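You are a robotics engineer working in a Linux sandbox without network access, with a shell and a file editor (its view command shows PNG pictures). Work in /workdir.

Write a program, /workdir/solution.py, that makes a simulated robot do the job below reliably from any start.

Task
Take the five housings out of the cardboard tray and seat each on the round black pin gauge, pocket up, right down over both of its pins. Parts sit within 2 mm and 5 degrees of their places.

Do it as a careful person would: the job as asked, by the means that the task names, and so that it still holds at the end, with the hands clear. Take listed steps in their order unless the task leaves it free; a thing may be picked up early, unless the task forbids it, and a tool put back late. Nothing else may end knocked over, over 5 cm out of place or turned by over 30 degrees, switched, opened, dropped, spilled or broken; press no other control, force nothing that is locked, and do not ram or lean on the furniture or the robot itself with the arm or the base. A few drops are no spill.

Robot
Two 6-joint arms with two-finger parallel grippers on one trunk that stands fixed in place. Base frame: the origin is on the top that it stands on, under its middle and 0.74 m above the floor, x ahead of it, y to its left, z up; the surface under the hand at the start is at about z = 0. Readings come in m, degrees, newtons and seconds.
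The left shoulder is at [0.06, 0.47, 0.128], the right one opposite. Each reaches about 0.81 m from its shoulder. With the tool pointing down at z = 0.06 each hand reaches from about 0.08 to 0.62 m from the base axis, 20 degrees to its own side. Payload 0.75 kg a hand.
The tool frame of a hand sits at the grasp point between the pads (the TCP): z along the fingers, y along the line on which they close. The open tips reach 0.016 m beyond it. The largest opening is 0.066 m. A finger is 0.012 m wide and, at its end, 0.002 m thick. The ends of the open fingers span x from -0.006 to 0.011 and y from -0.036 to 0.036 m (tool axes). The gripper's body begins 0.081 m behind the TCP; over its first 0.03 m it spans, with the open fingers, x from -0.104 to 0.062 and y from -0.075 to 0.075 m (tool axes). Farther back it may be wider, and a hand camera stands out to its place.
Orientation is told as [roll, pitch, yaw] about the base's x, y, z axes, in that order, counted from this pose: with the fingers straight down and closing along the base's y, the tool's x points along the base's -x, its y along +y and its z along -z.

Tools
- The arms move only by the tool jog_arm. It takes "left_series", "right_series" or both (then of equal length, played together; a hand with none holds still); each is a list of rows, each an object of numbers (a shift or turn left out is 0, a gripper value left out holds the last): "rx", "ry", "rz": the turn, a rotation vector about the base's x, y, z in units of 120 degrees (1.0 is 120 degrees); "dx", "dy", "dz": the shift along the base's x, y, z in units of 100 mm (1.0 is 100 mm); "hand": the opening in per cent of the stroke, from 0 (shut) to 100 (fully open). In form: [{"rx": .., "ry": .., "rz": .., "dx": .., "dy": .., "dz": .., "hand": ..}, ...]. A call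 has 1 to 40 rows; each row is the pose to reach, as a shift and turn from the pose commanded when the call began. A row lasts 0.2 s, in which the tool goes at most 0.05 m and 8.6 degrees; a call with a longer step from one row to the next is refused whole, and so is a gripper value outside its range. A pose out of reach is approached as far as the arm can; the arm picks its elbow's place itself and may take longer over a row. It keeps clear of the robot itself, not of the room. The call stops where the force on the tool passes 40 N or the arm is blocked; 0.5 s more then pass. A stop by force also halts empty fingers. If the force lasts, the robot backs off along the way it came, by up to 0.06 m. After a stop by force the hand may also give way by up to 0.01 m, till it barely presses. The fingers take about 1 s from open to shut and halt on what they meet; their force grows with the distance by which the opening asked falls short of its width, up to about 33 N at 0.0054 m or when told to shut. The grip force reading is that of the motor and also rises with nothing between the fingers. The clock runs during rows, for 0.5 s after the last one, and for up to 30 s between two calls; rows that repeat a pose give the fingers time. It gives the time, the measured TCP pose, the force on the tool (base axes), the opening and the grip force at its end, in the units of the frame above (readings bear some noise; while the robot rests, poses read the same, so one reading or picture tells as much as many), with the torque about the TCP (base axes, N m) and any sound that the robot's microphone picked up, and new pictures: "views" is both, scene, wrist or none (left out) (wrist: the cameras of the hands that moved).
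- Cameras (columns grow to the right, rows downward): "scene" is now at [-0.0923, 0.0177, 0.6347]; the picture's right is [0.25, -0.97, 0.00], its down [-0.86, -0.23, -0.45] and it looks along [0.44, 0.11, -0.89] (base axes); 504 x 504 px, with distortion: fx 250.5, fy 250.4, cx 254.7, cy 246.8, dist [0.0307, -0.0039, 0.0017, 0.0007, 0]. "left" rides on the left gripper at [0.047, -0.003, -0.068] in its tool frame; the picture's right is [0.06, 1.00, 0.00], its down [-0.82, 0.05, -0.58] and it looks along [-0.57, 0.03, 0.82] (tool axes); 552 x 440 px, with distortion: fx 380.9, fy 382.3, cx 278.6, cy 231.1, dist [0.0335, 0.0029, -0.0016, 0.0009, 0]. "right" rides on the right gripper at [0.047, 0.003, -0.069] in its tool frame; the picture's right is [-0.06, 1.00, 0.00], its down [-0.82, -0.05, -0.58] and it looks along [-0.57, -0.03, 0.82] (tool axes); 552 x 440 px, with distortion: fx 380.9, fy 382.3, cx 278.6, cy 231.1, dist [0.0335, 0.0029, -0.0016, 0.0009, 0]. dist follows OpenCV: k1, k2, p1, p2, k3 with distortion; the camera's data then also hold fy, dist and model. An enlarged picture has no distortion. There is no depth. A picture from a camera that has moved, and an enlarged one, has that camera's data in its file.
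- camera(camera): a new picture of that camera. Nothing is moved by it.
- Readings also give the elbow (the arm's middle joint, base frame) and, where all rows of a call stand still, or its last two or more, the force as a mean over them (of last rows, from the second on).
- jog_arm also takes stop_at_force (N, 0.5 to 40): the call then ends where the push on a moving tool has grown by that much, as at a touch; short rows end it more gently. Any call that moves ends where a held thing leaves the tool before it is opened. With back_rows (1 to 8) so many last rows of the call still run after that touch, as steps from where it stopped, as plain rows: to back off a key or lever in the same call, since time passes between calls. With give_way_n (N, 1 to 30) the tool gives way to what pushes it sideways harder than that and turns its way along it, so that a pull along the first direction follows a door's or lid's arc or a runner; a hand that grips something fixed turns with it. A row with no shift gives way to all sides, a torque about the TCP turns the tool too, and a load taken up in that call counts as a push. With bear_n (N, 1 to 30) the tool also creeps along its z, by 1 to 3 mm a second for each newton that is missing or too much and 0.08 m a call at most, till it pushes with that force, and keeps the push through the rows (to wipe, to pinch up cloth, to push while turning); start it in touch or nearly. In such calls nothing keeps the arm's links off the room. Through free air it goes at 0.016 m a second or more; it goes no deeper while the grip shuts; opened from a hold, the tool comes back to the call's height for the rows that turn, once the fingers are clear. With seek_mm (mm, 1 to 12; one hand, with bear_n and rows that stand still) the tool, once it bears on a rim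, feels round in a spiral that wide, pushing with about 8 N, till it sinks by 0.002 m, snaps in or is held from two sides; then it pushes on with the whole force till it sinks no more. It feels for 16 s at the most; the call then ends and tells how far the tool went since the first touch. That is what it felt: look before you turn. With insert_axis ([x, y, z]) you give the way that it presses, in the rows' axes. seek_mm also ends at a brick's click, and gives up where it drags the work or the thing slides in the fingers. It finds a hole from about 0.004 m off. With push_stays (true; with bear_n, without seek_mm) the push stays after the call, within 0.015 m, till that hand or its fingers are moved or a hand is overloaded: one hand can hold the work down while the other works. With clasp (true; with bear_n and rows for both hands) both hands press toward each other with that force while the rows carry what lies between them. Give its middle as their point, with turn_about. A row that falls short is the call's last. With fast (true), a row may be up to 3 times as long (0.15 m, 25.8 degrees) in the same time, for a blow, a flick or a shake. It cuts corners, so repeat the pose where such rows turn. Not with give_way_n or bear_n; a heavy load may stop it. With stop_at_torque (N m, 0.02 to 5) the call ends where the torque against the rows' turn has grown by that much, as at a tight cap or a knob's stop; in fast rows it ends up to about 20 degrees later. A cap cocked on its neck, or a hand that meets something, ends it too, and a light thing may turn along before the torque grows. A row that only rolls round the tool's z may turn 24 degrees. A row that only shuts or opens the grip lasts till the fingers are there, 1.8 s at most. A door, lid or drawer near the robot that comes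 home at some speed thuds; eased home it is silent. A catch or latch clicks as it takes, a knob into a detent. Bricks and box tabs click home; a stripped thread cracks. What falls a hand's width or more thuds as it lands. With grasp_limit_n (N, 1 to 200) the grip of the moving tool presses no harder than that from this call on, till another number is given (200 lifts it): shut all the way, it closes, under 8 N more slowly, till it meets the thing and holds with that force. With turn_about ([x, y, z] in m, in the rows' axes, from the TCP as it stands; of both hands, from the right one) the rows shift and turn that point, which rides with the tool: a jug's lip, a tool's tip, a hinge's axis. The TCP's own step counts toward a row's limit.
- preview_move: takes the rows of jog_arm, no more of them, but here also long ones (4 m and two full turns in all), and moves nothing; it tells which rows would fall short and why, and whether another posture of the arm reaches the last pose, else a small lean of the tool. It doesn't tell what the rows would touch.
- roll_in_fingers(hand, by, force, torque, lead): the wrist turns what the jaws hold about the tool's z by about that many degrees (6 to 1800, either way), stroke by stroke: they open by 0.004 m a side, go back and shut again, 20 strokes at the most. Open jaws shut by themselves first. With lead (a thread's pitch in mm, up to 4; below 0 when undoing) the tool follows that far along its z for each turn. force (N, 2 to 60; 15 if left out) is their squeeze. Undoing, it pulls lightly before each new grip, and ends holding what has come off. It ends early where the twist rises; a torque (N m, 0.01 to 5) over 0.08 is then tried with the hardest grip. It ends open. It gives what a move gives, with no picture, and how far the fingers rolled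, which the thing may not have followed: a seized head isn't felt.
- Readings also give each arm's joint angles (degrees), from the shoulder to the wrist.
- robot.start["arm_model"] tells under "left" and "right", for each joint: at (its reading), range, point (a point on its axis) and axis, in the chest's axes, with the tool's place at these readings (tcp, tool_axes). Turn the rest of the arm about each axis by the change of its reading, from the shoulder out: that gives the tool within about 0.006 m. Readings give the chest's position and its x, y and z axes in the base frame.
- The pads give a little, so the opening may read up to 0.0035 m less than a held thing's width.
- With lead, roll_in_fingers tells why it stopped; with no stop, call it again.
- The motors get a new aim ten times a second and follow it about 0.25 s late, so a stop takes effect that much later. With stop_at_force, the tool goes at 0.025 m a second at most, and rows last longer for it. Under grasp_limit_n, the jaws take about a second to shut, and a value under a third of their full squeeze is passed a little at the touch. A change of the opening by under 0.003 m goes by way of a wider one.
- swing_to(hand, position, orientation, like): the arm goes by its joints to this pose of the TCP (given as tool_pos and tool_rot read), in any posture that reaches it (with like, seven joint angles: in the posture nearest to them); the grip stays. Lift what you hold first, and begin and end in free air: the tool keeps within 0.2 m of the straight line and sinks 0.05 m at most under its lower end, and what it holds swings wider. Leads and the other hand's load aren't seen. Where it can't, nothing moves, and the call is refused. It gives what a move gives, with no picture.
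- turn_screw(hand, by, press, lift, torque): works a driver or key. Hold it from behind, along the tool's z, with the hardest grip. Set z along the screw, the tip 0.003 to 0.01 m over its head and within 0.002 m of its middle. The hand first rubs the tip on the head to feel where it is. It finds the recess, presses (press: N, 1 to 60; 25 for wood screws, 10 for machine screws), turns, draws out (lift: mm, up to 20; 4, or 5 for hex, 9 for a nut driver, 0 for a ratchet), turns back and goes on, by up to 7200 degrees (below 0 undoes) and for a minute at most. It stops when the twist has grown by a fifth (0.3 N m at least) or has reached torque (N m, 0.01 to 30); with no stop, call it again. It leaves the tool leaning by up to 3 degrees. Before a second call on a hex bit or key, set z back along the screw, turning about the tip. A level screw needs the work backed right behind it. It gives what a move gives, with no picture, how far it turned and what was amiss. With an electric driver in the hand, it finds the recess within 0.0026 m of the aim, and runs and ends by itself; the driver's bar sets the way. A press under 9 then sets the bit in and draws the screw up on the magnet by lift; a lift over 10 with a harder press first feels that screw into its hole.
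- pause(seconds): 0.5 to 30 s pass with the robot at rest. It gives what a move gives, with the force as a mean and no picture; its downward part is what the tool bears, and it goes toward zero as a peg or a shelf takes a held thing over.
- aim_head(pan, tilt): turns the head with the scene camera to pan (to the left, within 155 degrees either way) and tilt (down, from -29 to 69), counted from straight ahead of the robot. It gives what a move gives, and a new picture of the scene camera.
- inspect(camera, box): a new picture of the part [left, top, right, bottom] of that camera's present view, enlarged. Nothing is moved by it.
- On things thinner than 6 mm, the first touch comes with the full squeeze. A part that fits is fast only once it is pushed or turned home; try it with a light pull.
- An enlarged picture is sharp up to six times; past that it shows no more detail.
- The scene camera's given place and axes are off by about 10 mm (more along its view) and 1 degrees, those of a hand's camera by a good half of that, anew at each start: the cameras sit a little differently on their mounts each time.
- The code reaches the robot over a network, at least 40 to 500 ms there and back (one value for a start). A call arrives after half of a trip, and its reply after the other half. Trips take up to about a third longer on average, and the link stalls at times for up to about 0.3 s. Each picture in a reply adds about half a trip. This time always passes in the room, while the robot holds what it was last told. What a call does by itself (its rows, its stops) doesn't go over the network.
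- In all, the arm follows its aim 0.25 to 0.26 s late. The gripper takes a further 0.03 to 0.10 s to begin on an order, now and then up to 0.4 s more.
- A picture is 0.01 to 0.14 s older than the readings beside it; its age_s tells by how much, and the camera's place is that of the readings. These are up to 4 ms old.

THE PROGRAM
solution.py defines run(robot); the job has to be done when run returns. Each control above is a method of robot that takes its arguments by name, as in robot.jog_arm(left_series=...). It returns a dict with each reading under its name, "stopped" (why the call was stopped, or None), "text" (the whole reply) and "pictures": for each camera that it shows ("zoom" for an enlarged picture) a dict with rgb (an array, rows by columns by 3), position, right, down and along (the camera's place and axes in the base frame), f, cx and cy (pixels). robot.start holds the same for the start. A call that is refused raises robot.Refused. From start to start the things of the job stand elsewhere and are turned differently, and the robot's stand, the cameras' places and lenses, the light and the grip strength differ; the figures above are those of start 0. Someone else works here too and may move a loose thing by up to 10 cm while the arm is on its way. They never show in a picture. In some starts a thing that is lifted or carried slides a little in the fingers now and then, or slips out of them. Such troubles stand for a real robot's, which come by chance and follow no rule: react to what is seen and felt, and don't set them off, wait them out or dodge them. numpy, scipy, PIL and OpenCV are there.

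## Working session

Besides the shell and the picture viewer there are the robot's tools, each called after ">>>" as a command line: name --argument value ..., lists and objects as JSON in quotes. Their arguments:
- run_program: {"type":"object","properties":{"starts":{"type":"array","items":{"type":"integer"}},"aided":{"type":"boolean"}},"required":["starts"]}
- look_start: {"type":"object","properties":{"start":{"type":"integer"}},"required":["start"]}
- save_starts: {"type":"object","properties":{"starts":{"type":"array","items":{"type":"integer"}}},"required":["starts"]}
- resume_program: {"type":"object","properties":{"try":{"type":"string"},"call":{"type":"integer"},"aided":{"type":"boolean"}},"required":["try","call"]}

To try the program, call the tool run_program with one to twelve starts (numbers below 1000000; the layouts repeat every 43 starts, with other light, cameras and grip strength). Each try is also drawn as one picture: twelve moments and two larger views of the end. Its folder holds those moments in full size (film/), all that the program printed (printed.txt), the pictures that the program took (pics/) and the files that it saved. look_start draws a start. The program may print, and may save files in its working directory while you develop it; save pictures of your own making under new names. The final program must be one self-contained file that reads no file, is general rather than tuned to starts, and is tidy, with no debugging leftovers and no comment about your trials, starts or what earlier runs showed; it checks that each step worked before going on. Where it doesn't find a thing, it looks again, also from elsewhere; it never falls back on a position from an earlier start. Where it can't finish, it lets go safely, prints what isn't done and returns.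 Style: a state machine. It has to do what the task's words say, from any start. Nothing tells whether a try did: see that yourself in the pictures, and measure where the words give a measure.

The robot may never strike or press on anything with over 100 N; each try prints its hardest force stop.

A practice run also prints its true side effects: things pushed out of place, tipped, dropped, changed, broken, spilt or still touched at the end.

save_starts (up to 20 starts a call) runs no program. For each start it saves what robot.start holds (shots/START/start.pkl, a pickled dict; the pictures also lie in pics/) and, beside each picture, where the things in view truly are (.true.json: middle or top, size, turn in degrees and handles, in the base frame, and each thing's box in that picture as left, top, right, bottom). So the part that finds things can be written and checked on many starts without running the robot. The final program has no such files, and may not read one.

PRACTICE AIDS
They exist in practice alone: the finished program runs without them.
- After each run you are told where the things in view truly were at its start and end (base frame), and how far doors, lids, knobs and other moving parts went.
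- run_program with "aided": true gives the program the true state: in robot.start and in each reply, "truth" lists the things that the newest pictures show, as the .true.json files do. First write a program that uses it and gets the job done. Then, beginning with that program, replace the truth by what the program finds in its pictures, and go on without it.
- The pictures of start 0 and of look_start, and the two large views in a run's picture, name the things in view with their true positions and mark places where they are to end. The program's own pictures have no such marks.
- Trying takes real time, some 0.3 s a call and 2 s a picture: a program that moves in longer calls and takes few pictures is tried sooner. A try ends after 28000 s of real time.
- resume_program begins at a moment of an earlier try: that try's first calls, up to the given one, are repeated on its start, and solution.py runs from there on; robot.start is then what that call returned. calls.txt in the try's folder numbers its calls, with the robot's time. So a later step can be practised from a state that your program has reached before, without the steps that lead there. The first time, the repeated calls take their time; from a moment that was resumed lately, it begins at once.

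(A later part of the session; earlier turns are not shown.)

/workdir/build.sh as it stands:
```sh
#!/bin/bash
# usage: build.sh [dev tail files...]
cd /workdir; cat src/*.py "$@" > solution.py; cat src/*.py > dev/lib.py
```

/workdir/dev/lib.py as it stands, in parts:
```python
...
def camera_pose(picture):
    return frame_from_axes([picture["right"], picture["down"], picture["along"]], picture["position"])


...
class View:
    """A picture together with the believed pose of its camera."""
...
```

```bash
cd /workdir && cat src/e_plan.py src/f_job.py dev/tail_dev.py dev/sub.py dev/grid.py
```

```text
# ---------------------------------------------------------------- planning

def gripper_points(opening):
    """Points on the fingers and on the gripper's body, in the grip frame."""
    fingers = [(x, side * y, -up) for up in (0, 0.007, 0.014, 0.022, 0.032, 0.044, 0.052, 0.065) for side in (-1, 1)
               for x in (-0.005 - 0.36 * up, 0, 0.005 + 0.22 * up) for y in (opening / 2, opening / 2 + 0.002 + 0.43 * up)]
    body = np.vstack([grid([-0.045, 0, 0.035], [-0.075, 0.075], [-0.097, -0.13]),
                      grid([-0.108, 0.058], [-0.035, 0, 0.035], [-0.1, -0.17])])
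    return np.array(fingers), body


class Grasp:
    """A way to hold a housing: across its diameter, or pinched by its rim."""

    def __init__(self, angle, lean, pinch_side=0):
        self.angle, self.lean, self.pinch = angle, lean, bool(pinch_side)
        self.opening = 0.014 if pinch_side else 0.061
        if pinch_side:
            grip = level_frame((0, 0, 0), angle) @ level_frame((0.0235, 0, 0.006), pinch_side * np.pi / 2)
        else:
            grip = level_frame((0, 0, 0.0045), angle)
        self.grip = raised(grip, 0.005 * abs(np.sin(lean))) @ POINTING_DOWN @ frame(turn=(0, lean, 0))
        self.fingers, self.body = gripper_points(self.opening)

    def holds_at(self, opening):
        """Whether the fingers' opening fits this hold."""
        return 0.0002 < opening < 0.008 if self.pinch else 0.044 < opening < 0.054

    def merit(self, bench, arm, housing, ignore):
        """How much room this hold leaves around a housing at this pose; below zero it is unfit."""
        grip = housing @ self.grip
        reserve = min(arm.chain.reserve(grip), arm.chain.reserve(raised(grip, 0.085)))
        if reserve < 0:
            return -1.0
        gaps = bench.clearance(place(grip, np.vstack([self.fingers, self.body])), housing[:3, 3], ignore)
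        room = min(gaps[:len(self.fingers)].min() - 0.003, 0.4 * (gaps[len(self.fingers):].min() - 0.005))
        if room < 0:
            return room
        ease = 1 - 0.3 * self.pinch - abs(self.lean) - 0.05 * abs(arm.chain.twist(grip))
        return min(room, 0.012) * ease * (0.7 + 10 * min(reserve, 0.03))


LEANS = np.radians([0, -15, 15])
SEATING_GRASPS = [Grasp(angle * DEG, 0) for angle in (0, -10, 10, -20, 20)]
CARRYING_GRASPS = ([Grasp((angle + half) * DEG, lean) for angle in range(-45, 46, 15) for half in (0, 180) for lean in LEANS]
                   + [Grasp(angle * DEG, lean, side) for angle in (45, 60, 75, 90, 105, 118, 182, 193, 283, 298, 313)
                      for side in (-1, 1) for lean in LEANS])


@dataclass
class Move:
    """One carry of a housing: to a station of the gauge, or else to a spot."""
    arm: Arm
    housing: np.ndarray
    grasp: Grasp
    goal: np.ndarray
    station: int = None


def plan_seating(bench, arm, housing):
    """The move that takes a housing straight to a free station, if there is one."""
    options = []
    for grasp in SEATING_GRASPS:
        taking = grasp.merit(bench, arm, housing, housing)
        for number in bench.free_stations() if taking > 0.002 else ():
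            giving = grasp.merit(bench, arm, bench.station(number), housing)
            if giving > 0:
                options.append((taking * (1 - abs(grasp.angle)) + 0.1 * giving, Move(arm, housing, grasp, bench.station(number), number)))
    return max(options, key=lambda option: option[0])[1] if options else None


def free_spots(bench, arms, housing):
    """Places within reach of these arms, roomiest first."""
    spots = grid(np.arange(0.08, 0.5, 0.01), np.arange(-0.4, 0.4, 0.01), [0])
    stretch = np.max([np.linalg.norm(spots[:, :2] - arm.chain.shoulder[:2], axis=1) for arm in arms], 0)
    inside = bench.in_tray(spots)
    room = np.zeros(len(spots))
    for side in (inside, ~inside):
        if side.any():
            room[side] = bench.clearance(spots[side], spots[side][0], housing)
    score = np.minimum(room, 0.085) - 0.3 * np.maximum(stretch - 0.5, 0) - 0.02 * np.linalg.norm(spots - bench.gauge[:3, 3], axis=1)
    chosen = []
    for k in np.argsort(-score):
        if stretch[k] < 0.55 and room[k] > 0.055 and all(np.linalg.norm(spots[k] - other) > 0.04 for other in chosen):
            chosen.append(spots[k])
    return [(x, y, bench.floor_at((x, y, 0))) for x, y, _ in chosen[:6]]


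def plan_relay(bench, arm, taker, housing):
    """The move that takes a housing to a spot from which the taker can seat it, if there is one."""
    merits = [grasp.merit(bench, arm, housing, housing) for grasp in CARRYING_GRASPS]
    spots = free_spots(bench, (arm, taker), housing)
    for k in np.argsort(merits)[::-1][:5]:
        grasp, options = CARRYING_GRASPS[k], []
        for rank, spot in enumerate(spots if merits[k] > 0 else ()):
            for yaw in np.arange(0, 360, 15) * DEG:
                goal = level_frame(spot, yaw)
                merit = min(grasp.merit(bench, arm, goal, housing) * 1.5,
                            *(hold.merit(bench, taker, goal, housing) for hold in SEATING_GRASPS[-2:]))
                if merit > 0.003:
                    options.append((merit * (1 - 0.03 * rank), Move(arm, housing, grasp, goal)))
        if options:
            return max(options, key=lambda option: option[0])[1]
    return None
# ---------------------------------------------------------------- the job

TRAVEL_HEIGHT = 0.11
GOOD_FIT = 0.45


def misfit(pose, goal):
    """Level offset at the worse of the two holes, height and tilt of a housing against a pose."""
    relative = inverse(goal) @ pose
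    holes = np.array([(0, 0, 0), (EAR_OFFSET, 0, 0)])
    offsets = place(relative, holes) - holes
    return np.linalg.norm(offsets[:, :2], axis=1).max(), offsets[:, 2].max(), tilt_of(relative)


class Job:
    """The state machine. Each state is a method that returns the next state."""

    MOST_SETBACKS = 25

    def __init__(self, robot):
        self.robot = robot
        self.arms = [Arm(robot, side) for side in ("left", "right")]
        self.head = Head(robot)
        self.bench = Bench([arm.chain.shoulder for arm in self.arms])
        self.seater = self.move = self.held = None
        self.setbacks = 0

    def run(self):
        state = self.prepare
        while state:
            try:
                state = state()
            except (Trouble, self.robot.Refused) as trouble:
                print(f"{state.__name__}: {trouble}")
                self.setbacks += 1
                state = self.recover if self.setbacks < self.MOST_SETBACKS else None

    # ---- helpers

    def parking(self, arm):
        return level_frame(arm.chain.shoulder * (1, 0.94, 0) + (0.24, 0, 0.2), 0) @ POINTING_DOWN

    def rise(self, arm, height=TRAVEL_HEIGHT):
        if arm.pose[2, 3] < height - 0.01:
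            arm.glide(raised(arm.pose, height - arm.pose[2, 3]), 0.012)

    def park(self, arm):
        if spacing(arm.pose, self.parking(arm)) > 0.03:
            self.rise(arm)
            arm.glide(self.parking(arm))

    def search(self, view, centre, half, scales, slack):
        """Add the loose housings that a picture shows about a place to those known."""
        bench = self.bench
        bench.hide_walls(view)
        for seen in find_housings(view, centre - half, centre + half, 0, scales, slack):
            floor = bench.floor_at(seen.pose[:3, 3])
            sight = seen.pose[:3, 3] - view.eye
            pose = level_frame(seen.pose[:3, 3] + sight * (floor - seen.pose[2, 3]) / sight[2], yaw_of(seen.pose))
            if spacing(pose, bench.gauge) > PLATE_RADIUS and all(spacing(pose, other) > 0.04 for other in bench.loose):
                bench.loose.append(pose)

    def hide_others(self, view, but=None):
        for pose in self.bench.housings():
            if pose is not but:
                hide_housing(view, pose)

    def sight_housing(self, reach):
        """Measure the housing to be taken, and correct the arm by it."""
        move = self.move
        view = move.arm.look()
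        self.bench.hide_walls(view)
        seen = measure_housing(view, move.housing, (0.02, 0.02, 0.02, 0.02, 0.02, 0.1), reach)
        if seen.quality < GOOD_FIT or misfit(seen.pose, move.housing)[0] > 0.006:
            raise Trouble("the housing is no longer where it was")
        move.arm.correct(seen.pose, move.housing)

    def sight_held(self):
        """Measure how the housing sits in the fingers; gives the picture without it."""
        arm = self.move.arm
        view = arm.look()
        expected = arm.pose @ self.held
        seen = measure_housing(view, expected)
        if seen.quality < GOOD_FIT or not self.move.grasp.holds_at(arm.opening):
            raise Trouble("the housing is not in the fingers")
        self.held = inverse(arm.pose) @ seen.pose
        hide_housing(view, seen.pose)
        return view

    def sight_gauge(self, view, arm, search=False):
        """Measure the gauge, and correct the arm by it."""
        gauge = self.bench.gauge
        self.hide_others(view)
        seen = measure_gauge(view, gauge)
        if search or seen.quality < GOOD_FIT:
            seen = max(seen, find_gauge(view, gauge, 0.036, 10 * DEG), key=lambda seen: seen.quality)
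        if seen.quality < 0.35:
            raise Trouble("the hand camera does not show the gauge")
        arm.correct(seen.pose, gauge)
        view.pose = arm.pose @ arm.lens

    # ---- states

    def prepare(self):
        for arm in self.arms:
            arm.swing(arm.joints_for(self.parking(arm)))
            arm.set_opening(0.05)
            arm.calibrate()
        self.robot.aim_head(pan=0, tilt=62)
        return self.locate_gauge

    def locate_gauge(self):
        for disc in find_discs(self.head.overview(), TABLE_LOW, TABLE_HIGH)[:4]:
            view = self.head.enlarge(disc, 0.13)
            seen = find_gauge(view, level_frame(disc, 0), 0.012, 36 * DEG)
            if seen.quality > GOOD_FIT:
                pose = self.head.level_by(seen.pose)
                self.bench.gauge = level_frame(pose[:3, 3], yaw_of(pose))
                self.seater = min(self.arms, key=lambda arm: np.linalg.norm(arm.chain.shoulder - pose[:3, 3]))
                return self.meet_gauge
        raise Trouble("the gauge is not in view")

    def meet_gauge(self):
        arm, centre = self.seater, self.bench.gauge[:3, 3]
        above = level_frame(centre, arm.chain.bearing(centre)) @ frame((-0.06, 0, 0.11)) @ POINTING_DOWN
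        arm.glide(above)
        self.sight_gauge(arm.look(), arm, search=True)
        return self.survey

    def survey(self):
        bench = self.bench
        for arm in self.arms:
            self.park(arm)
        wide = self.head.overview()
        tray = find_tray(wide, TABLE_LOW, TABLE_HIGH)
        if tray is None or tray.quality < GOOD_FIT:
            raise Trouble("the tray is not in view")
        bench.tray, bench.loose = tray.pose, []
        places = [place(tray.pose, (0, y, 0))[:2] for y in (-0.11, 0.11)]
        if self.move:
            places.append(self.move.goal[:2, 3])
        places += sorted(grid([0.15, 0.33, 0.51], np.arange(-0.36, 0.55, 0.18)), key=lambda spot: np.linalg.norm(spot - tray.pose[:2, 3]))
        for centre in places:
            if len(bench.housings()) >= COUNT:
                break
            self.search(self.head.enlarge(centre, 0.14), centre, 0.15, [1], LYING_FLAT)
        bench.map_clutter(wide)
        return self.choose

    def plan(self, housing, arms):
        move = plan_seating(self.bench, self.seater, housing) if self.seater in arms else None
        for arm in arms:
            move = move or plan_relay(self.bench, arm, self.seater, housing)
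        return move

    def choose(self):
        bench = self.bench
        if len(bench.placed) == COUNT:
            return None
        for housing in sorted(bench.loose, key=lambda pose: (not plan_seating(bench, self.seater, pose), spacing(pose, bench.gauge))):
            arms = sorted(self.arms, key=lambda arm: np.linalg.norm(arm.chain.shoulder - housing[:3, 3]))
            self.move = self.plan(housing, arms)
            if self.move:
                return self.approach
        raise Trouble("no housing can be taken")

    def approach(self):
        move, bench = self.move, self.bench
        arm, expected = move.arm, move.housing
        arm.set_opening(STROKE)
        arm.glide(expected @ move.grasp.grip @ frame((0.012, 0, -0.1)))
        view = arm.look()
        centre = expected[:2, 3]
        found = find_housings(view, centre - 0.07, centre + 0.07, expected[2, 3], np.arange(0.88, 1.13, 0.03), FREE, 8)
        seen = min(found, key=lambda seen: spacing(seen.pose, expected), default=None)
        if seen is None or spacing(seen.pose, expected) > 0.04:
            raise Trouble("the housing is not where it was")
        pose = levelling(seen.pose, view.eye, expected[2, 3]) @ seen.pose
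        if abs(wrap(yaw_of(pose) - yaw_of(expected))) > 12 * DEG:
            raise Trouble("the housing is turned")
        arm.correct(seen.pose, expected)
        return self.take

    def take(self):
        move = self.move
        arm, grip = move.arm, move.housing @ move.grasp.grip
        arm.set_opening(move.grasp.opening)
        for distance in (0.06, 0.022, 0):
            arm.settle(grip @ frame((0, 0, -distance)), 2)
            self.sight_housing(0.005)
        arm.settle(grip, 2)
        if np.linalg.norm(arm.pose[:3, 3] - grip[:3, 3]) > 0.003:
            raise Trouble("the fingers do not get down around the housing")
        arm.set_opening(0)
        self.held = inverse(arm.pose) @ move.housing
        self.bench.loose = [pose for pose in self.bench.loose if pose is not move.housing]
        self.sight_held()
        return self.carry

    def carry(self):
        move = self.move
        arm = move.arm
        height = self.bench.highest_between(move.housing, move.goal) + 0.025
        arm.glide(raised(arm.pose, height - move.housing[2, 3]), 0.008)
        self.sight_held()
        arm.glide(raised(move.goal, height - move.goal[2, 3]) @ inverse(self.held))
        return self.set_down if move.station is None else self.line_up

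    def set_down(self):
        move = self.move
        arm = move.arm
        self.sight_held()
        goal = move.goal @ inverse(self.held)
        arm.settle(raised(goal, 0.012), 1)
        for height in np.arange(0.008, -0.02, -0.003):
            arm.glide(raised(goal, height), 0.004, learn=False)
            if arm.pose[2, 3] - goal[2, 3] - height > 0.003:
                break
        arm.set_opening(move.grasp.opening)
        self.held = None
        return self.survey

    def line_up(self):
        move = self.move
        arm = move.arm
        self.sight_gauge(self.sight_held(), arm, search=True)
        for height in (0.028, 0.016, 0.016, 0.016, 0.016):
            above = raised(move.goal, height)
            arm.settle(above @ inverse(self.held))
            self.sight_gauge(self.sight_held(), arm)
            offset, rise, tilt = misfit(arm.pose @ self.held, above)
            if height < 0.02 and offset < 0.0008 and tilt < 1.5 * DEG:
                return self.lower
        raise Trouble("the housing does not line up with the pins")

    def lower(self):
        move = self.move
        arm = move.arm
        for height in (0.009, 0.004, -0.003):
            arm.nudge(raised(move.goal, height) @ inverse(self.held), learn=False)
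            self.sight_gauge(self.sight_held(), arm)
        offset, rise, tilt = misfit(arm.pose @ self.held, move.goal)
        if rise > 0.003:
            arm.glide(raised(arm.pose, 0.02 - rise), 0.005)
            return self.line_up
        return self.release

    def release(self):
        move = self.move
        arm = move.arm
        arm.set_opening(0.06)
        self.held = None
        self.bench.placed[move.station] = move.goal
        arm.glide(raised(arm.pose, 0.035), 0.006)
        view = arm.look()
        seen = measure_housing(view, move.goal)
        return self.survey

    def recover(self):
        if self.move:
            self.move.arm.set_opening(self.move.grasp.opening)
        self.held = None
        return None


def run(robot):
    Job(robot).run()

import pickle, time, os
_D = open('diag.txt', 'w'); _S = {'n': 0, 'view': None, 'img': None, 'k': 0, 'truth': None}
os.makedirs('ov', exist_ok=True)
def _say(*a):
    print(f"[{_S['n']}]", *a, file=_D, flush=True)
def _f(p): return f"({p[0,3]*1e3:.1f},{p[1,3]*1e3:.1f},{p[2,3]*1e3:.1f} y{yaw_of(p)/DEG:.1f} t{tilt_of(p)/DEG:.1f})"
def _d(a, b): return str((difference(a, b) * [1e3, 1e3, 1e3, 1/DEG, 1/DEG, 1/DEG]).round(1).tolist())
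class Rec:
    def __init__(s, robot): s._r = robot; s.start = robot.start; s.Refused = robot.Refused; s.log = []
    def __getattr__(s, name):
        def call(**k):
            _S['n'] += 1
            r = getattr(s._r, name)(**k)
            light = dict(r)
            if light.get('pictures'):
                light['pictures'] = {c: dict(p, rgb=cv2.imencode('.png', p['rgb'])[1]) for c, p in r['pictures'].items()}
            s.log.append((name, k, light)); _S['last'] = r
            if 'left_contact_force' in r: _S['r'] = r
            if r.get('truth'): _S['truth'] = r['truth']
            if r.get('stopped'): _say('STOPPED', r['stopped'])
            return r
        return call
def _draw(outline, pose, col):
    v = _S['view']
    if _S['img'] is None:
        _S['img'] = v.rgb[..., ::-1].copy()
    px, n, sh = outline.project(v, pose)
    for p in px[sh]: cv2.circle(_S['img'], (int(p[0]*16), int(p[1]*16)), 12, col, -1, cv2.LINE_AA, 4)
    cv2.imwrite(f"ov/{_S['k']:04d}.jpg", _S['img'])
_look = Arm.look
def look(self):
    v = _look(self); _S.update(view=v, img=None, k=_S['n'], pose=v.pose.copy())
    cv2.imwrite(f"ov/{_S['k']:04d}.jpg", v.rgb[..., ::-1]); return v
Arm.look = look
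_correct = Arm.correct
def correct(self, seen, actual):
    g = actual is _S['job'].bench.gauge; o = GAUGE if g else HOUSING; v = _S['view']
    _draw(o, seen, (0, 255, 0))
    q = o.quality(v, seen, ['pin', 'screw'] if g else None)
    d = _d(seen, actual); _correct(self, seen, actual)
    j = _S['job']; extra = ''
    if g and j.held is not None and j.move: extra = 'held-goal ' + _d(self.pose @ j.held, j.move.goal)
    elif not g and j.move: extra = 'grip-goal ' + _d(self.pose, j.move.housing @ j.move.grasp.grip)
    _say('   ', 'gauge' if g else 'housing', f'q{q:.2f}', 'off', d, extra, 'F', _S['r'][self.side + '_contact_force'])
Arm.correct = correct
_mh = measure_housing
def _wrap(name):
    f = getattr(Job, name)
    def g(self, *a, **k):
        _say(name)
        r = f(self, *a, **k)
        if name == 'survey': _say('   loose', [_f(p) for p in self.bench.loose], 'placed', list(self.bench.placed))
        if name in ('choose', 'approach') and self.move:
            m = self.move; _say('   move', m.arm.side, _f(m.housing), 'pinch' if m.grasp.pinch else 'diam', round(m.grasp.angle/DEG), round(m.grasp.lean/DEG), '->', _f(m.goal), m.station)
        return r
    g.__name__ = name
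    setattr(Job, name, g)
for _n in [n for n in Job.__dict__ if n in 'prepare locate_gauge meet_gauge survey choose approach take carry set_down line_up lower release recover sweep verify press finish give_up put_back'.split()]: _wrap(_n)
_sh = Job.sight_held
def sight_held(self):
    old = self.held; arm = self.move.arm
    keep = {}
    global hide_housing
    hh = hide_housing
    def spy(view, pose):
        keep['q'] = HOUSING.quality(view, pose); _draw(HOUSING, pose, (0, 0, 255)); hh(view, pose)
    hide_housing = spy
    try: v = _sh(self)
    finally: hide_housing = hh
    _say('    held', f"q{keep['q']:.2f}", 'change', _d(self.held, old), 'vs plan', _d(self.held, inverse(self.move.grasp.grip)), 'w', arm.opening, 'z', round((arm.pose @ self.held)[2, 3]*1e3, 1))
    return v
Job.sight_held = sight_held
def run(robot):
    rec = Rec(robot); job = Job(rec); _S['job'] = job; t = time.process_time()
    try: job.run()
    finally:
        _say('END cpu', round(time.process_time() - t), 'setbacks', job.setbacks)
        pickle.dump((robot.start, rec.log), open('log.pkl', 'wb'))
def sub(path, old, new):
    s=open(path).read(); assert s.count(old)==1,(path,old,s.count(old)); open(path,'w').write(s.replace(old,new))
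A,B,C,D,E,F=['/workdir/src/'+n+'.py' for n in('a_geometry','b_vision','c_arm','d_bench','e_plan','f_job')]
import sys,cv2,numpy as np
def grid(ims,cols,h=None,out='view/a.png'):
    h=h or ims[0].shape[0]
    ims=[cv2.resize(x,(int(round(x.shape[1]*h/x.shape[0])),h),interpolation=cv2.INTER_AREA) for x in ims]
    ims=[x if x.ndim==3 else cv2.cvtColor(x,cv2.COLOR_GRAY2BGR) for x in ims]
    w=max(x.shape[1] for x in ims)
    ims=[np.pad(x,((0,0),(0,w-x.shape[1]),(0,0))) for x in ims]
    while len(ims)%cols: ims.append(np.zeros_like(ims[0]))
    cv2.imwrite(out,np.vstack([np.hstack(ims[i:i+cols]) for i in range(0,len(ims),cols)]))
if __name__=='__main__':
    grid([cv2.imread(f) for f in sys.argv[3:]],int(sys.argv[1]),int(sys.argv[2]))
```

```bash
cd /workdir && cut -c1-200 runs/014_start0/diag.txt | head -150; cat runs/014_start0/printed.txt | tail -5
```

```text
[0] prepare
[7] locate_gauge
[9] meet_gauge
[11]     gauge q0.87 off [6.6, -2.7, 1.4, -0.9, -1.5, -0.6]  F [0.6, 0.3, -0.9]
[11] survey
[15]    loose ['(284.0,298.2,3.0 y54.7 t0.0)', '(371.4,344.5,3.0 y-130.1 t0.0)', '(325.5,460.5,3.0 y-139.7 t0.0)', '(329.1,167.0,3.0 y-19.9 t0.0)', '(208.9,132.4,3.0 y-59.6 t0.0)'] placed []
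[15] choose
[15]    move left (208.9,132.4,3.0 y-59.6 t0.0) pinch 90 0 -> (180.0,-10.0,0.0 y15.0 t0.0) None
[15] approach
[18]     housing q0.86 off [-2.2, -4.2, 3.3, -7.5, 0.7, 2.6] grip-goal [-3.4, 0.1, 99.6, 7.5, -0.7, -2.7] F [-1.7, 3.3, -2.8]
[18]    move left (208.9,132.4,3.0 y-59.6 t0.0) pinch 90 0 -> (180.0,-10.0,0.0 y15.0 t0.0) None
[18] take
[23]     housing q0.80 off [-2.9, -3.9, -3.6, 0.7, -0.5, 0.1] grip-goal [3.2, 4.3, 63.9, -0.8, 0.7, -0.1] F [0.6, -1.8, -0.5]
[27]     housing q0.74 off [1.2, -4.7, -1.0, -0.8, 0.1, -1.1] grip-goal [-1.5, 4.4, 23.0, 0.7, -0.1, 1.2] F [-1.1, 1.5, -2.3]
[30]     housing q0.72 off [0.0, -2.9, 0.5, 0.1, -0.6, -0.1] grip-goal [0.1, 3.3, -0.4, -0.1, 0.6, 0.1] F [-0.8, -0.5, -1.0]
[34]     held q0.69 change [-0.2, 0.7, -0.3, -1.9, 0.7, -2.5] vs plan [0.2, 0.6, -0.4, -1.5, 1.3, -2.7] w 0.0036 z 3.3
[34] carry
[36]     held q0.72 change [0.4, 0.3, -0.5, -1.7, 0.4, -0.2] vs plan [0.6, 1.0, -0.9, -3.2, 1.7, -3.0] w 0.0036 z 75.8
[37] set_down
[38]     held q0.65 change [0.1, 0.1, -0.0, -1.1, 0.3, -0.3] vs plan [0.7, 1.0, -0.9, -4.3, 1.9, -3.3] w 0.0036 z 73.5
[46] survey
[52]    loose ['(284.0,298.2,3.0 y54.8 t0.0)', '(371.4,344.5,3.0 y-130.0 t0.0)', '(325.5,460.5,3.0 y-139.7 t0.0)', '(329.1,167.0,3.0 y-19.9 t0.0)', '(174.9,-12.6,0.0 y12.2 t0.0)'] placed []
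[52] choose
[52]    move right (174.9,-12.6,0.0 y12.2 t0.0) diam 0 0 -> (273.5,-174.9,17.5 y36.5 t0.0) 3
[52] approach
[55]     housing q0.90 off [-1.2, 0.8, 0.1, 0.6, 1.0, 0.0] grip-goal [-11.2, -2.4, 98.4, -0.9, -0.8, -0.2] F [1.3, 4.1, 1.7]
[55]    move right (174.9,-12.6,0.0 y12.2 t0.0) diam 0 0 -> (273.5,-174.9,17.5 y36.5 t0.0) 3
[55] take
[60]     housing q0.90 off [-0.6, 0.7, -0.7, -0.3, -0.3, 0.2] grip-goal [0.5, -1.0, 58.9, 0.0, 0.4, -0.3] F [-1.2, -2.7, -2.4]
[64]     housing q0.90 off [-0.4, 0.2, 0.0, -0.5, -0.2, -0.2] grip-goal [0.5, -0.6, 22.5, 0.5, 0.3, 0.1] F [0.1, 1.0, 1.1]
[67]     housing q0.89 off [0.3, -0.0, -0.3, 0.2, -0.4, 0.2] grip-goal [-0.1, -0.1, 1.3, -0.3, 0.0, -0.3] F [-0.8, -4.7, -1.5]
[71]     held q0.88 change [0.3, 0.1, -0.1, -0.0, 0.3, 0.0] vs plan [0.4, 0.0, -0.8, -0.4, 0.2, -0.0] w 0.0499 z 0.1
[71] carry
[73]     held q0.83 change [-0.1, -0.0, 0.1, -0.2, -0.1, 0.1] vs plan [0.3, 0.0, -0.7, -0.6, 0.1, 0.0] w 0.0499 z 53.8
[74] line_up
[75]     held q0.91 change [0.0, 0.0, -0.1, 0.4, -0.0, 0.1] vs plan [0.3, 0.0, -0.8, -0.2, 0.1, 0.2] w 0.0499 z 60.6
[75]     gauge q0.75 off [0.2, -1.1, 0.1, -0.0, 0.0, -0.2] held-goal [-0.2, 2.3, 43.0, -0.2, -0.4, 0.2] F [-1.2, 0.7, -2.7]
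[78]     held q0.91 change [-0.0, 0.0, 0.0, -0.1, -0.0, -0.0] vs plan [0.3, 0.0, -0.8, -0.3, 0.1, 0.1] w 0.0499 z 44.8
[78]     gauge q0.72 off [-0.2, -0.0, 0.0, 0.0, 0.0, 0.1] held-goal [0.3, 0.2, 27.3, -0.1, -0.1, -0.0] F [2.6, 2.1, -1.1]
[83]     held q0.91 change [0.0, -0.0, -0.0, 0.0, 0.1, -0.0] vs plan [0.3, 0.0, -0.8, -0.2, 0.1, 0.1] w 0.0499 z 34.3
[83]     gauge q0.66 off [-0.0, 0.1, 0.3, 0.1, -0.1, -0.1] held-goal [-0.2, -0.1, 16.7, -0.1, 0.2, 0.4] F [-0.3, -0.6, -2.9]
[83] lower
[85]     held q0.91 change [0.0, -0.0, -0.0, -0.0, 0.1, 0.0] vs plan [0.4, 0.0, -0.9, -0.2, 0.2, 0.1] w 0.0499 z 27.7
[85]     gauge q0.65 off [0.1, 0.0, -0.1, -0.0, 0.0, -0.0] held-goal [0.4, 1.4, 10.3, -0.1, 0.4, -0.1] F [2.4, 3.0, 0.4]
[87]     held q0.88 change [0.0, 0.0, -0.0, 0.0, 0.1, -0.0] vs plan [0.4, 0.0, -0.9, -0.2, 0.2, 0.1] w 0.0499 z 22.5
[87]     gauge q0.69 off [0.1, 0.0, 0.0, -0.1, 0.0, 0.0] held-goal [0.2, 0.5, 5.0, 0.5, -0.1, -0.1] F [-0.4, -1.8, -1.7]
[89]     held q0.89 change [-0.0, -0.0, 0.0, 0.1, -0.1, 0.0] vs plan [0.4, 0.0, -0.9, -0.1, 0.2, 0.1] w 0.0499 z 17.2
[89]     gauge q0.74 off [-0.1, -0.1, -0.1, -0.0, -0.1, -0.0] held-goal [0.3, 0.4, -0.2, 0.0, 0.0, -0.1] F [-0.4, -1.2, 2.1]
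[89] release
[92] survey
[97]    loose ['(284.0,298.2,3.0 y54.7 t0.0)', '(371.4,344.5,3.0 y-130.1 t0.0)', '(325.5,460.5,3.0 y-139.7 t0.0)', '(329.1,167.0,3.0 y-20.0 t0.0)'] placed [3]
[97] choose
[97]    move left (329.1,167.0,3.0 y-20.0 t0.0) diam -15 0 -> (180.0,-10.0,0.0 y75.0 t0.0) None
[97] approach
[100]     housing q0.90 off [-9.3, 9.4, 0.8, 6.7, 3.5, 0.7] grip-goal [-6.8, 10.1, 98.2, -6.6, -3.7, -0.8] F [-2.9, 2.9, -2.9]
[100]    move left (329.1,167.0,3.0 y-20.0 t0.0) diam -15 0 -> (180.0,-10.0,0.0 y75.0 t0.0) None
[100] take
[105]     housing q0.90 off [-0.3, 0.7, -1.5, -0.2, -0.2, 0.0] grip-goal [0.2, -0.7, 62.1, 0.0, 0.1, 0.0] F [0.6, -1.5, 1.0]
[109]     housing q0.88 off [0.6, 0.7, -0.1, -0.8, 0.1, -0.0] grip-goal [-0.2, -0.8, 22.0, 1.0, -0.1, 0.2] F [2.8, -4.0, 0.4]
[113]     housing q0.87 off [0.3, -0.1, -0.6, -0.4, -0.2, -0.0] grip-goal [-0.5, -0.7, -0.2, 0.3, 0.2, -0.0] F [-3.6, 1.5, -2.2]
[117]     held q0.87 change [-0.1, 0.1, -0.4, 0.2, 0.1, 0.1] vs plan [0.3, -0.2, 0.5, 0.6, -0.2, 0.1] w 0.05 z 3.4
[117] carry
[119]     held q0.87 change [0.3, -0.0, 2.3, -0.2, 0.7, -2.4] vs plan [0.6, -0.3, 2.8, 0.4, 0.4, -2.3] w 0.0499 z 71.7
[120] set_down
[121]     held q0.84 change [-0.2, 0.1, 0.3, -0.8, -0.3, -0.4] vs plan [0.4, -0.2, 3.1, -0.3, 0.2, -2.7] w 0.0499 z 74.4
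[129] survey
[135]    loose ['(284.0,298.2,3.0 y54.7 t0.0)', '(325.5,460.5,3.0 y-139.7 t0.0)', '(371.4,344.5,3.0 y-130.1 t0.0)', '(182.4,-9.8,-0.0 y74.4 t0.0)'] placed [3]
[135] choose
[135]    move right (182.4,-9.8,-0.0 y74.4 t0.0) diam 0 0 -> (349.4,-198.8,17.5 y108.5 t0.0) 4
[135] approach
[138]     housing q0.88 off [-0.9, 0.2, 1.1, -0.6, 1.1, 0.4] grip-goal [-4.5, -13.2, 97.8, 0.3, -1.0, -0.3] F [-0.2, -3.7, -2.2]
[138]    move right (182.4,-9.8,-0.0 y74.4 t0.0) diam 0 0 -> (349.4,-198.8,17.5 y108.5 t0.0) 4
[138] take
[143]     housing q0.90 off [-0.5, 0.4, -1.0, 0.6, -0.4, 0.0] grip-goal [1.4, 0.8, 60.2, -0.6, 0.2, -0.1] F [2.1, 7.5, 1.4]
[147]     housing q0.89 off [-0.4, -0.3, -0.1, -0.2, -0.3, -0.0] grip-goal [0.4, 0.1, 21.3, 0.2, 0.5, 0.1] F [-0.2, -2.5, -1.0]
[151]     housing q0.88 off [-0.0, 0.2, -0.4, 0.4, 0.0, -0.1] grip-goal [-0.2, -0.5, -0.3, -0.6, 0.2, 0.1] F [-0.2, -3.5, 0.1]
[155]     held q0.88 change [0.1, -0.1, -0.2, 0.2, 0.1, 0.3] vs plan [-0.2, -0.0, -0.3, 0.1, -0.4, 0.3] w 0.0498 z 0.2
[155] carry
[157]     held q0.82 change [-0.1, 0.0, 0.1, -0.2, -0.1, -0.1] vs plan [-0.2, -0.0, -0.2, -0.1, -0.5, 0.2] w 0.0498 z 54.0
[158] line_up
[159]     held q0.86 change [0.2, 0.0, -0.3, 0.1, 0.2, -0.0] vs plan [-0.0, 0.0, -0.5, 0.0, -0.3, 0.2] w 0.0498 z 59.5
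[159]     gauge q0.82 off [0.8, -1.2, 0.2, 0.1, 0.1, -0.1] held-goal [-1.3, 0.7, 41.9, -0.2, -0.3, 0.0] F [0.0, 0.5, -2.1]
[164]     held q0.89 change [-0.0, 0.0, 0.0, -0.0, -0.0, 0.0] vs plan [-0.0, 0.0, -0.5, 0.0, -0.3, 0.2] w 0.0498 z 45.2
[164]     gauge q0.79 off [-0.4, -0.2, -0.3, -0.0, 0.0, -0.0] held-goal [0.2, -0.0, 28.0, -0.2, 0.1, 0.1] F [-2.3, -1.9, -1.6]
[169]     held q0.89 change [0.0, -0.0, -0.0, -0.0, 0.0, -0.0] vs plan [-0.0, 0.0, -0.5, -0.0, -0.3, 0.2] w 0.0498 z 34.2
[169]     gauge q0.72 off [0.1, 0.1, 0.0, 0.1, -0.0, 0.0] held-goal [-0.1, 0.1, 16.7, 0.1, 0.0, -0.1] F [1.0, 0.4, -1.3]
[169] lower
[171]     held q0.87 change [-0.0, -0.0, 0.0, 0.1, -0.0, 0.0] vs plan [-0.0, 0.0, -0.5, 0.0, -0.3, 0.2] w 0.0498 z 26.7
[171]     gauge q0.70 off [-0.1, -0.0, 0.2, 0.0, -0.0, -0.0] held-goal [0.1, 0.2, 9.0, -0.3, 0.4, 0.2] F [-0.9, -1.4, -1.8]
[173]     held q0.89 change [0.0, -0.0, -0.0, -0.0, 0.1, -0.1] vs plan [0.0, -0.0, -0.5, 0.0, -0.3, 0.2] w 0.0498 z 20.8
[173]     gauge q0.80 off [0.0, -0.1, -0.3, 0.0, -0.1, -0.1] held-goal [-0.2, -0.2, 3.6, 0.2, 0.0, 0.3] F [0.5, 0.8, -1.7]
[175]     held q0.86 change [0.0, 0.0, 0.0, 0.0, 0.2, 0.0] vs plan [0.0, 0.0, -0.5, 0.0, -0.1, 0.2] w 0.0498 z 17.5
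[175]     gauge q0.80 off [-0.0, 0.2, -0.0, -0.0, -0.0, -0.0] held-goal [0.5, 0.4, -0.0, -0.1, 0.1, 0.1] F [1.9, 3.7, 6.3]
[175] release
[178] survey
[182]    loose ['(284.0,298.2,3.0 y54.7 t0.0)', '(325.5,460.5,3.0 y-139.7 t0.0)', '(371.4,344.5,3.0 y-130.0 t0.0)'] placed [3, 4]
[182] choose
[182]    move left (284.0,298.2,3.0 y54.7 t0.0) diam -45 0 -> (180.0,-10.0,0.0 y75.0 t0.0) None
[182] approach
[185]     housing q0.87 off [-1.0, 1.0, 1.4, -0.0, 1.8, 0.3] grip-goal [-14.1, -2.0, 99.1, -0.2, -2.1, -0.2] F [1.0, 0.4, -2.7]
[185]    move left (284.0,298.2,3.0 y54.7 t0.0) diam -45 0 -> (180.0,-10.0,0.0 y75.0 t0.0) None
[185] take
[190]     housing q0.89 off [-1.0, 0.3, -0.8, -0.0, -1.0, -0.2] grip-goal [2.5, -1.0, 60.8, -0.0, 0.9, 0.3] F [4.4, -4.2, 0.6]
[194]     housing q0.87 off [0.1, -0.2, -0.5, -0.2, -0.8, -0.0] grip-goal [0.6, 0.1, 23.2, 0.2, 0.7, 0.0] F [0.5, -0.6, -2.4]
[197]     housing q0.87 off [0.1, 0.1, -0.5, 0.2, -0.0, 0.2] grip-goal [-0.1, -0.3, 0.8, -0.0, 0.0, -0.2] F [-1.0, 1.6, -4.2]
[201]     held q0.85 change [-0.5, -0.6, -0.2, 0.2, 0.1, -0.1] vs plan [-0.2, -0.1, 0.1, 0.1, 0.0, -0.2] w 0.0496 z 3.2
[201] carry
[203]     held q0.87 change [-0.0, -0.0, 0.0, 0.0, 0.0, 0.1] vs plan [-0.2, -0.2, 0.1, 0.2, 0.0, -0.1] w 0.0496 z 78.9
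[204] set_down
[205]     held q0.56 change [3.0, 0.4, 2.2, -4.1, -2.3, -1.9] vs plan [2.8, 0.2, 2.3, -3.9, -2.3, -2.0] w 0.0497 z 70.3
[213] survey
[219]    loose ['(371.4,344.5,3.0 y-130.1 t0.0)', '(325.5,460.5,3.0 y-139.7 t0.0)', '(183.2,-8.5,0.0 y72.1 t0.0)'] placed [3, 4]
[219] choose
[219]    move right (183.2,-8.5,0.0 y72.1 t0.0) diam 0 0 -> (272.9,-95.3,17.5 y-35.5 t0.0) 2
[219] approach
[222]     housing q0.87 off [0.2, -0.3, 1.1, -0.6, 0.9, 0.3] grip-goal [-4.5, -12.4, 98.8, 0.6, -0.9, -0.2] F [1.6, 2.3, 0.4]
[222]    move right (183.2,-8.5,0.0 y72.1 t0.0) diam 0 0 -> (272.9,-95.3,17.5 y-35.5 t0.0) 2
[222] take
[227]     housing q0.89 off [-1.1, 0.4, -0.7, 0.2, -0.2, 0.0] grip-goal [1.4, 0.4, 60.3, -0.2, 0.3, -0.0] F [0.7, 3.1, 0.3]
[231]     housing q0.91 off [-0.4, -0.3, -0.1, -0.1, -0.4, 0.0] grip-goal [-0.1, 0.0, 22.3, -0.2, 0.5, -0.1] F [-1.6, -2.6, -0.3]
[235]     housing q0.89 off [0.0, 0.4, -0.4, 0.2, -0.3, -0.1] grip-goal [0.0, -0.3, 0.9, -0.2, 0.1, 0.2] F [-0.9, 0.6, -0.5]
[239]     held q0.88 change [0.2, -0.6, -0.2, 0.1, 0.1, -0.2] vs plan [-0.2, 0.0, 0.7, -0.0, -0.1, -0.5] w 0.0497 z 0.2
[239] carry
[241]     held q0.83 change [-0.1, 0.0, 0.2, -0.3, -0.1, -0.1] vs plan [-0.3, 0.1, 0.8, -0.3, -0.3, -0.6] w 0.0497 z 52.4
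[242] line_up
[243]     held q0.89 change [0.2, -0.0, -0.2, 0.4, 0.1, 0.2] vs plan [-0.1, 0.0, 0.6, 0.2, -0.1, -0.4] w 0.0497 z 56.8
[243]     gauge q0.84 off [-0.5, -0.8, 0.3, -0.4, 0.1, -0.1] held-goal [0.0, 1.2, 39.1, 0.1, 0.4, -0.0] F [1.9, 3.2, -3.3]
[247]     held q0.90 change [0.0, -0.0, -0.0, -0.0, 0.0, -0.0] vs plan [-0.1, 0.0, 0.6, 0.2, -0.1, -0.4] w 0.0497 z 46.2
[247]     gauge q0.84 off [-0.1, -0.2, 0.4, 0.1, 0.1, -0.1] held-goal [0.2, 0.2, 28.1, -0.1, -0.1, 0.1] F [0.8, 1.9, -0.1]
[252]     held q0.88 change [0.0, -0.0, -0.0, 0.0, 0.0, 0.0] vs plan [-0.0, 0.0, 0.5, 0.2, -0.0, -0.4] w 0.0497 z 34.2
[252]     gauge q0.84 off [0.1, -0.2, -0.4, 0.1, -0.1, 0.0] held-goal [0.1, -0.0, 17.1, -0.1, 0.1, -0.2] F [-0.8, -1.9, -1.1]
[252] lower
[254]     held q0.88 change [-0.0, 0.0, 0.1, -0.0, -0.1, -0.0] vs plan [-0.1, 0.0, 0.6, 0.1, -0.1, -0.4] w 0.0497 z 28.2
[254]     gauge q0.81 off [0.1, 0.5, 0.2, -0.2, 0.0, 0.1] held-goal [0.6, 0.9, 10.6, -0.1, 0.1, 0.2] F [-1.1, -0.8, -1.3]
[256]     held q0.86 change [0.0, -0.0, -0.0, 0.0, 0.0, 0.1] vs plan [-0.1, 0.0, 0.6, 0.2, -0.1, -0.4] w 0.0497 z 22.3
[256]     gauge q0.80 off [-0.2, -0.2, -0.1, 0.1, 0.0, -0.1] held-goal [0.6, 0.4, 4.8, 0.4, -0.2, 0.0] F [2.2, 5.9, 1.3]
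[258]     held q0.86 change [0.0, 0.0, -0.0, -0.0, -0.0, -0.1] vs plan [-0.1, 0.0, 0.6, 0.2, -0.1, -0.4] w 0.0497 z 17.6
[258]     gauge q0.82 off [0.3, -0.1, 0.2, 0.1, -0.1, -0.0] held-goal [0.4, 0.5, -0.0, 0.2, 0.0, -0.0] F [-2.3, -3.2, -0.3]
[258] release
[261] survey
[265]    loose ['(371.4,344.5,3.0 y-130.1 t0.0)', '(325.5,460.5,3.0 y-139.8 t0.0)'] placed [3, 4, 2]
[265] choose
[265]    move left (371.4,344.5,3.0 y-130.1 t0.0) diam 135 0 -> (180.0,-10.0,0.0 y75.0 t0.0) None
[265] approach
[268]     housing q0.82 off [1.4, -0.3, -0.2, -0.1, -5.6, 1.7] grip-goal [-2.7, -0.4, 101.6, 0.2, 5.5, -1.7] F [-2.1, 0.5, -3.3]
[268]    move left (371.4,344.5,3.0 y-130.1 t0.0) diam 135 0 -> (180.0,-10.0,0.0 y75.0 t0.0) None
[268] take
[273]     housing q0.74 off [2.4, 2.4, 0.1, -0.3, 0.9, -2.5] grip-goal [-3.8, -3.0, 60.0, 0.1, -1.2, 2.6] F [4.1, -0.6, -0.6]
[277]     housing q0.61 off [3.1, -0.4, 0.4, -0.2, -1.0, -0.1] grip-goal [-2.5, 0.2, 22.1, 0.5, 1.1, 0.4] F [2.1, -0.6, -1.0]
[281] recover
take: the housing is no longer where it was
```

```bash
cd /workdir && cut -c1-200 runs/014_start0/diag.txt | tail -n +151; ls runs/014_start0 runs/014_start0/ov | head -130; ls shots | head -50; cat dev/s2.py dev/draw.py
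```

```text
[282] END cpu 85 setbacks 1
runs/014_start0:
calls.txt
diag.txt
film
film.png
log.pkl
ov
pics
printed.txt
solution.py

runs/014_start0/ov:
0011.jpg
0018.jpg
0023.jpg
0027.jpg
0030.jpg
0034.jpg
0036.jpg
0038.jpg
0055.jpg
0060.jpg
0064.jpg
0067.jpg
0071.jpg
0073.jpg
0075.jpg
0078.jpg
0083.jpg
0085.jpg
0087.jpg
0089.jpg
0092.jpg
0100.jpg
0105.jpg
0109.jpg
0113.jpg
0117.jpg
0119.jpg
0121.jpg
0138.jpg
0143.jpg
0147.jpg
0151.jpg
0155.jpg
0157.jpg
0159.jpg
0164.jpg
0169.jpg
0171.jpg
0173.jpg
0175.jpg
0178.jpg
0185.jpg
0190.jpg
0194.jpg
0197.jpg
0201.jpg
0203.jpg
0205.jpg
0222.jpg
0227.jpg
0231.jpg
0235.jpg
0239.jpg
0241.jpg
0243.jpg
0247.jpg
0252.jpg
0254.jpg
0256.jpg
0258.jpg
0261.jpg
0268.jpg
0273.jpg
0277.jpg
0281.jpg
0
1
10
11
12
13
14
15
16
17
18
19
2
20
21
22
23
24
25
26
27
28
29
3
30
31
32
33
34
35
36
37
38
39
4
40
41
42
5
6
7
8
9
# offline: survey tiles of logged runs against the truth
import sys,pickle,json,time,glob; sys.path.insert(0,'dev')
from lib import *
def pic(p): return p if p['rgb'].ndim==3 else dict(p,rgb=cv2.imdecode(p['rgb'],1))
class Fake:
    def __init__(s,log): s.log=log
for d in sys.argv[1:]:
    start,log=pickle.load(open(f'{d}/log.pkl','rb'))
    W=[r for n,k,r in log if n=='camera' and 'scene' in r['pictures']]
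    Z=[pic(r['pictures']['zoom']) for n,k,r in log if n=='inspect']
    h=Head(None); h.wide=h.view_of(pic(W[0]['pictures']['scene']))
    disc=find_discs(h.wide,TABLE_LOW,TABLE_HIGH)[0]
    s=find_gauge(h.view_of(Z[0]),level_frame(disc,0),0.012,36*DEG); g=h.level_by(s.pose)
    b=Bench([]); b.gauge=g; tr=find_tray(h.view_of(pic(W[1]['pictures']['scene'])),TABLE_LOW,TABLE_HIGH); b.tray=tr.pose
    T=[x for x in W[1]['truth'] if 'hous' in x['name']]; tt=[x for x in W[1]['truth'] if 'tray' in x['name']][0]
    out=[]
    for p,y in zip(Z[1:3],(-0.11,0.11)):
        v=h.view_of(p); b.hide_walls(v); c=place(b.tray,(0,y,0))[:2]
        if not v.sees(np.r_[c,0.003]) or np.linalg.norm(v.project(np.r_[c,0])-v.size/2)>100: c=place(b.tray,(0,-y,0))[:2]
        rims=find_rims(v,c-0.15,c+0.15,0.003,[1],0.001,0.1)[:14]
        out+=[identify_housing(v,r,LYING_FLAT) for r in rims]
    e=b.tray[:2,3]-tt['centre'][:2]; txt=''
    for s in distinct(out,0.2):
        c=place(s.pose,(0.0078,0,0))[:2]-e; x=min(T,key=lambda x:np.linalg.norm(c-x['centre'][:2])); dd=np.linalg.norm(c-x['centre'][:2])
        txt+=f" {s.quality:.2f}" + (f"({dd*1e3:.0f}mm {wrap(yaw_of(s.pose)-x['yaw']*DEG)/DEG:.0f})" if dd<0.02 else 'X')
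    print(d[5:],f'g{s.quality:.2f} t{tr.quality:.2f}',(e*1e3).round(),txt)
import numpy as np, cv2
def draw(view, items, scale=2):
    im=cv2.resize(view.rgb[...,::-1].copy(),None,fx=scale,fy=scale,interpolation=cv2.INTER_CUBIC)
    hidden=cv2.resize((view.clear<0.5).astype(np.uint8),None,fx=scale,fy=scale,interpolation=cv2.INTER_NEAREST)>0
    im[hidden]=(im[hidden]*0.75+np.array([60,0,0])*0.5).astype(np.uint8)
    for outline,pose,col in items:
        px,n,sh=outline.project(view,pose)
        for p in px[sh]:
            q=(p+0.5)*scale-0.5
            cv2.circle(im,(int(round(q[0]*16)),int(round(q[1]*16))),int(6*scale)+4,col,-1,cv2.LINE_AA,4)
    return im
```

```bash
cd /workdir && cat > dev/hl.py <<'EOF'
# helpers for logged hand views
import sys,pickle; sys.path.insert(0,'/workdir/dev')
from lib import *
from draw import draw
from grid import grid as montage
def pic(p): return p if p['rgb'].ndim==3 else dict(p,rgb=cv2.imdecode(p['rgb'],1))
def load(d): return pickle.load(open(f'/workdir/runs/{d}/log.pkl','rb'))
def handview(log,n):
    name,k,r=log[n-1]; side=k['camera']; p=pic(r['pictures'][side])
    return View(p,camera_pose(p)),r,side
EOF
cat > dev/v1.py <<'EOF'
from hl import *
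start,log=load('014_start0')
ims=[]
for n in (18,30,205,268,277,281):
    v,r,side=handview(log,n); ims.append(v.rgb[...,::-1])
montage(ims,3,440)
print(r.keys()); print(r['truth'][:2])
EOF
cd /workdir && PYTHONPATH=dev python3 dev/v1.py
```

```text
Traceback (most recent call last):
  File "/workdir/dev/v1.py", line 1, in <module>
    from hl import *
  File "/workdir/dev/hl.py", line 3, in <module>
    from lib import *
  File "/workdir/dev/lib.py", line 10, in <module>
    import cv2
ModuleNotFoundError: No module named 'cv2'
```

View /workdir/view/a.png

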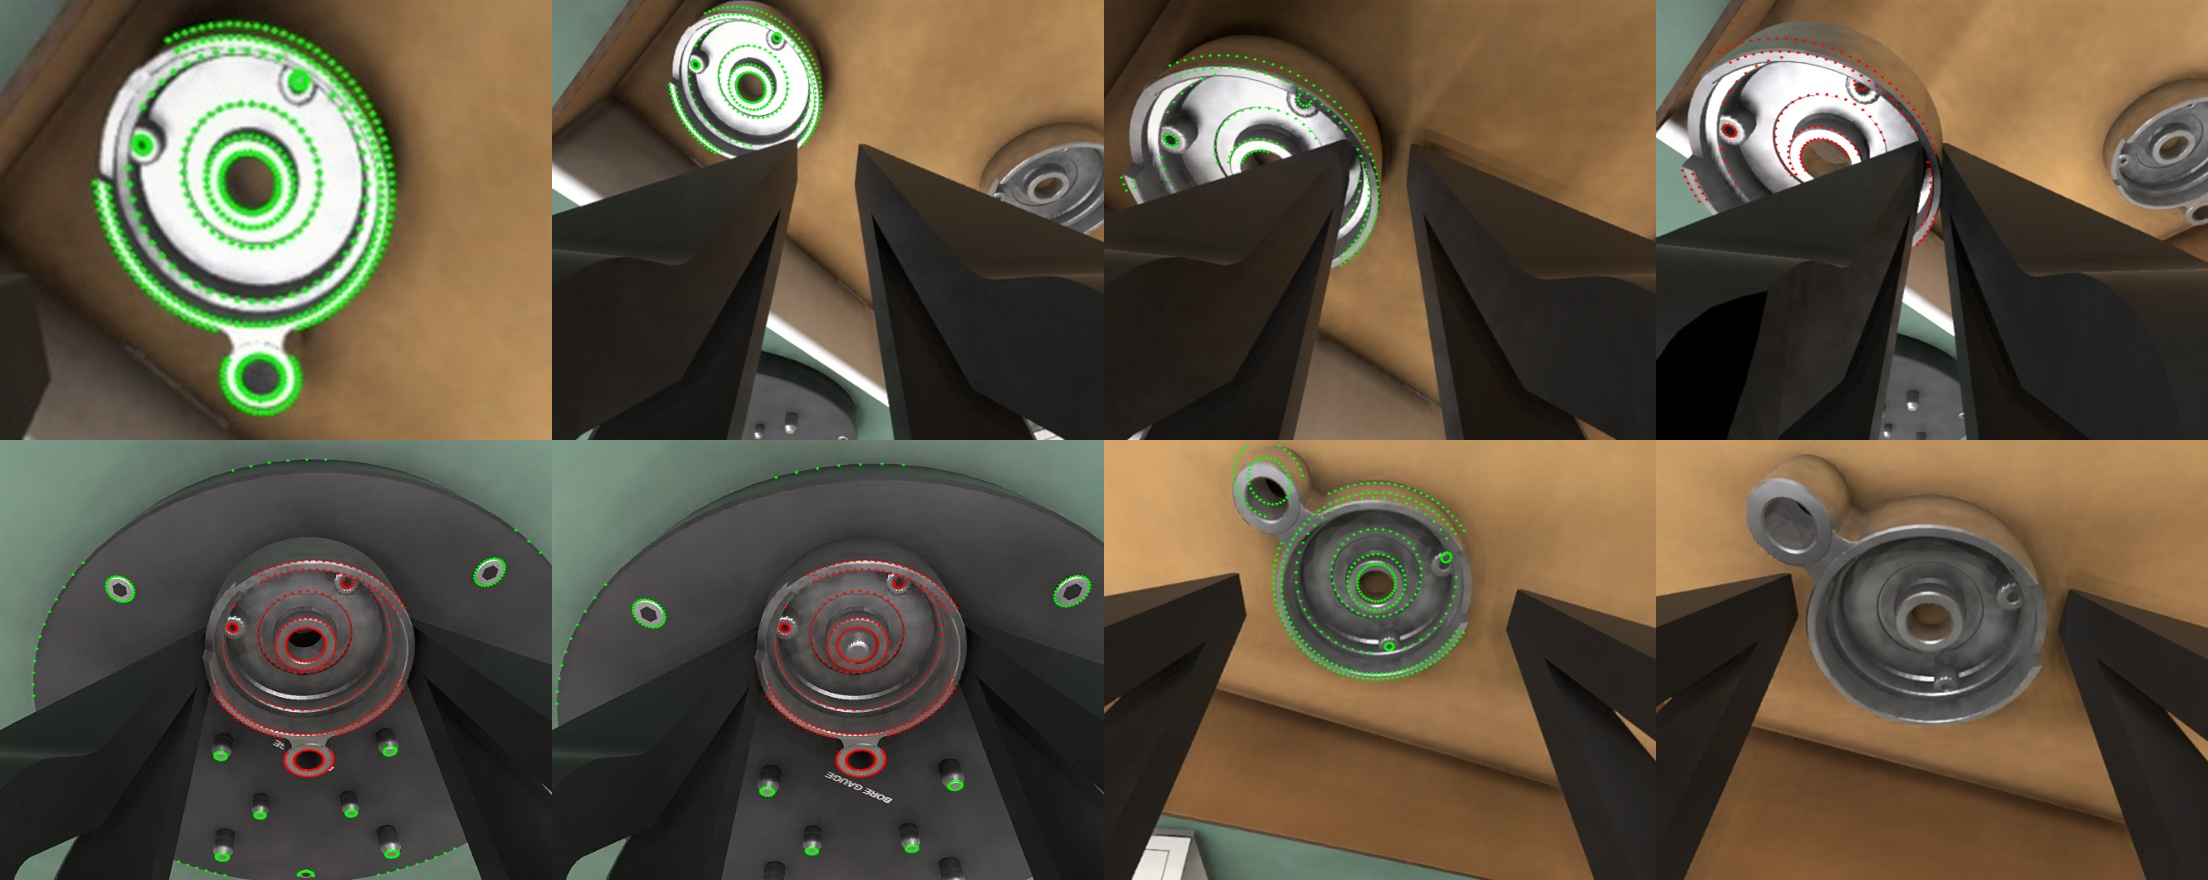

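```bash
cd /workdir && echo $PYTHONPATH; ./build.sh dev/tail_dev.py; python3 dev/v1.py
```

```text
dict_keys(['stopped', 'text', 'taken', 'truth', 'pictures'])
[{'name': 'deburred housing', 'centre': [0.327, 0.46, 0.012], 'size': [0.066, 0.051, 0.017], 'yaw': -140.0, 'tilt': 0, 'foot_top_z': [0.003, 0.02]}, {'name': 'deburred housing', 'centre': [0.373, 0.341, 0.012], 'size': [0.066, 0.051, 0.017], 'yaw': -130.0, 'tilt': 0, 'foot_top_z': [0.003, 0.02]}]
```

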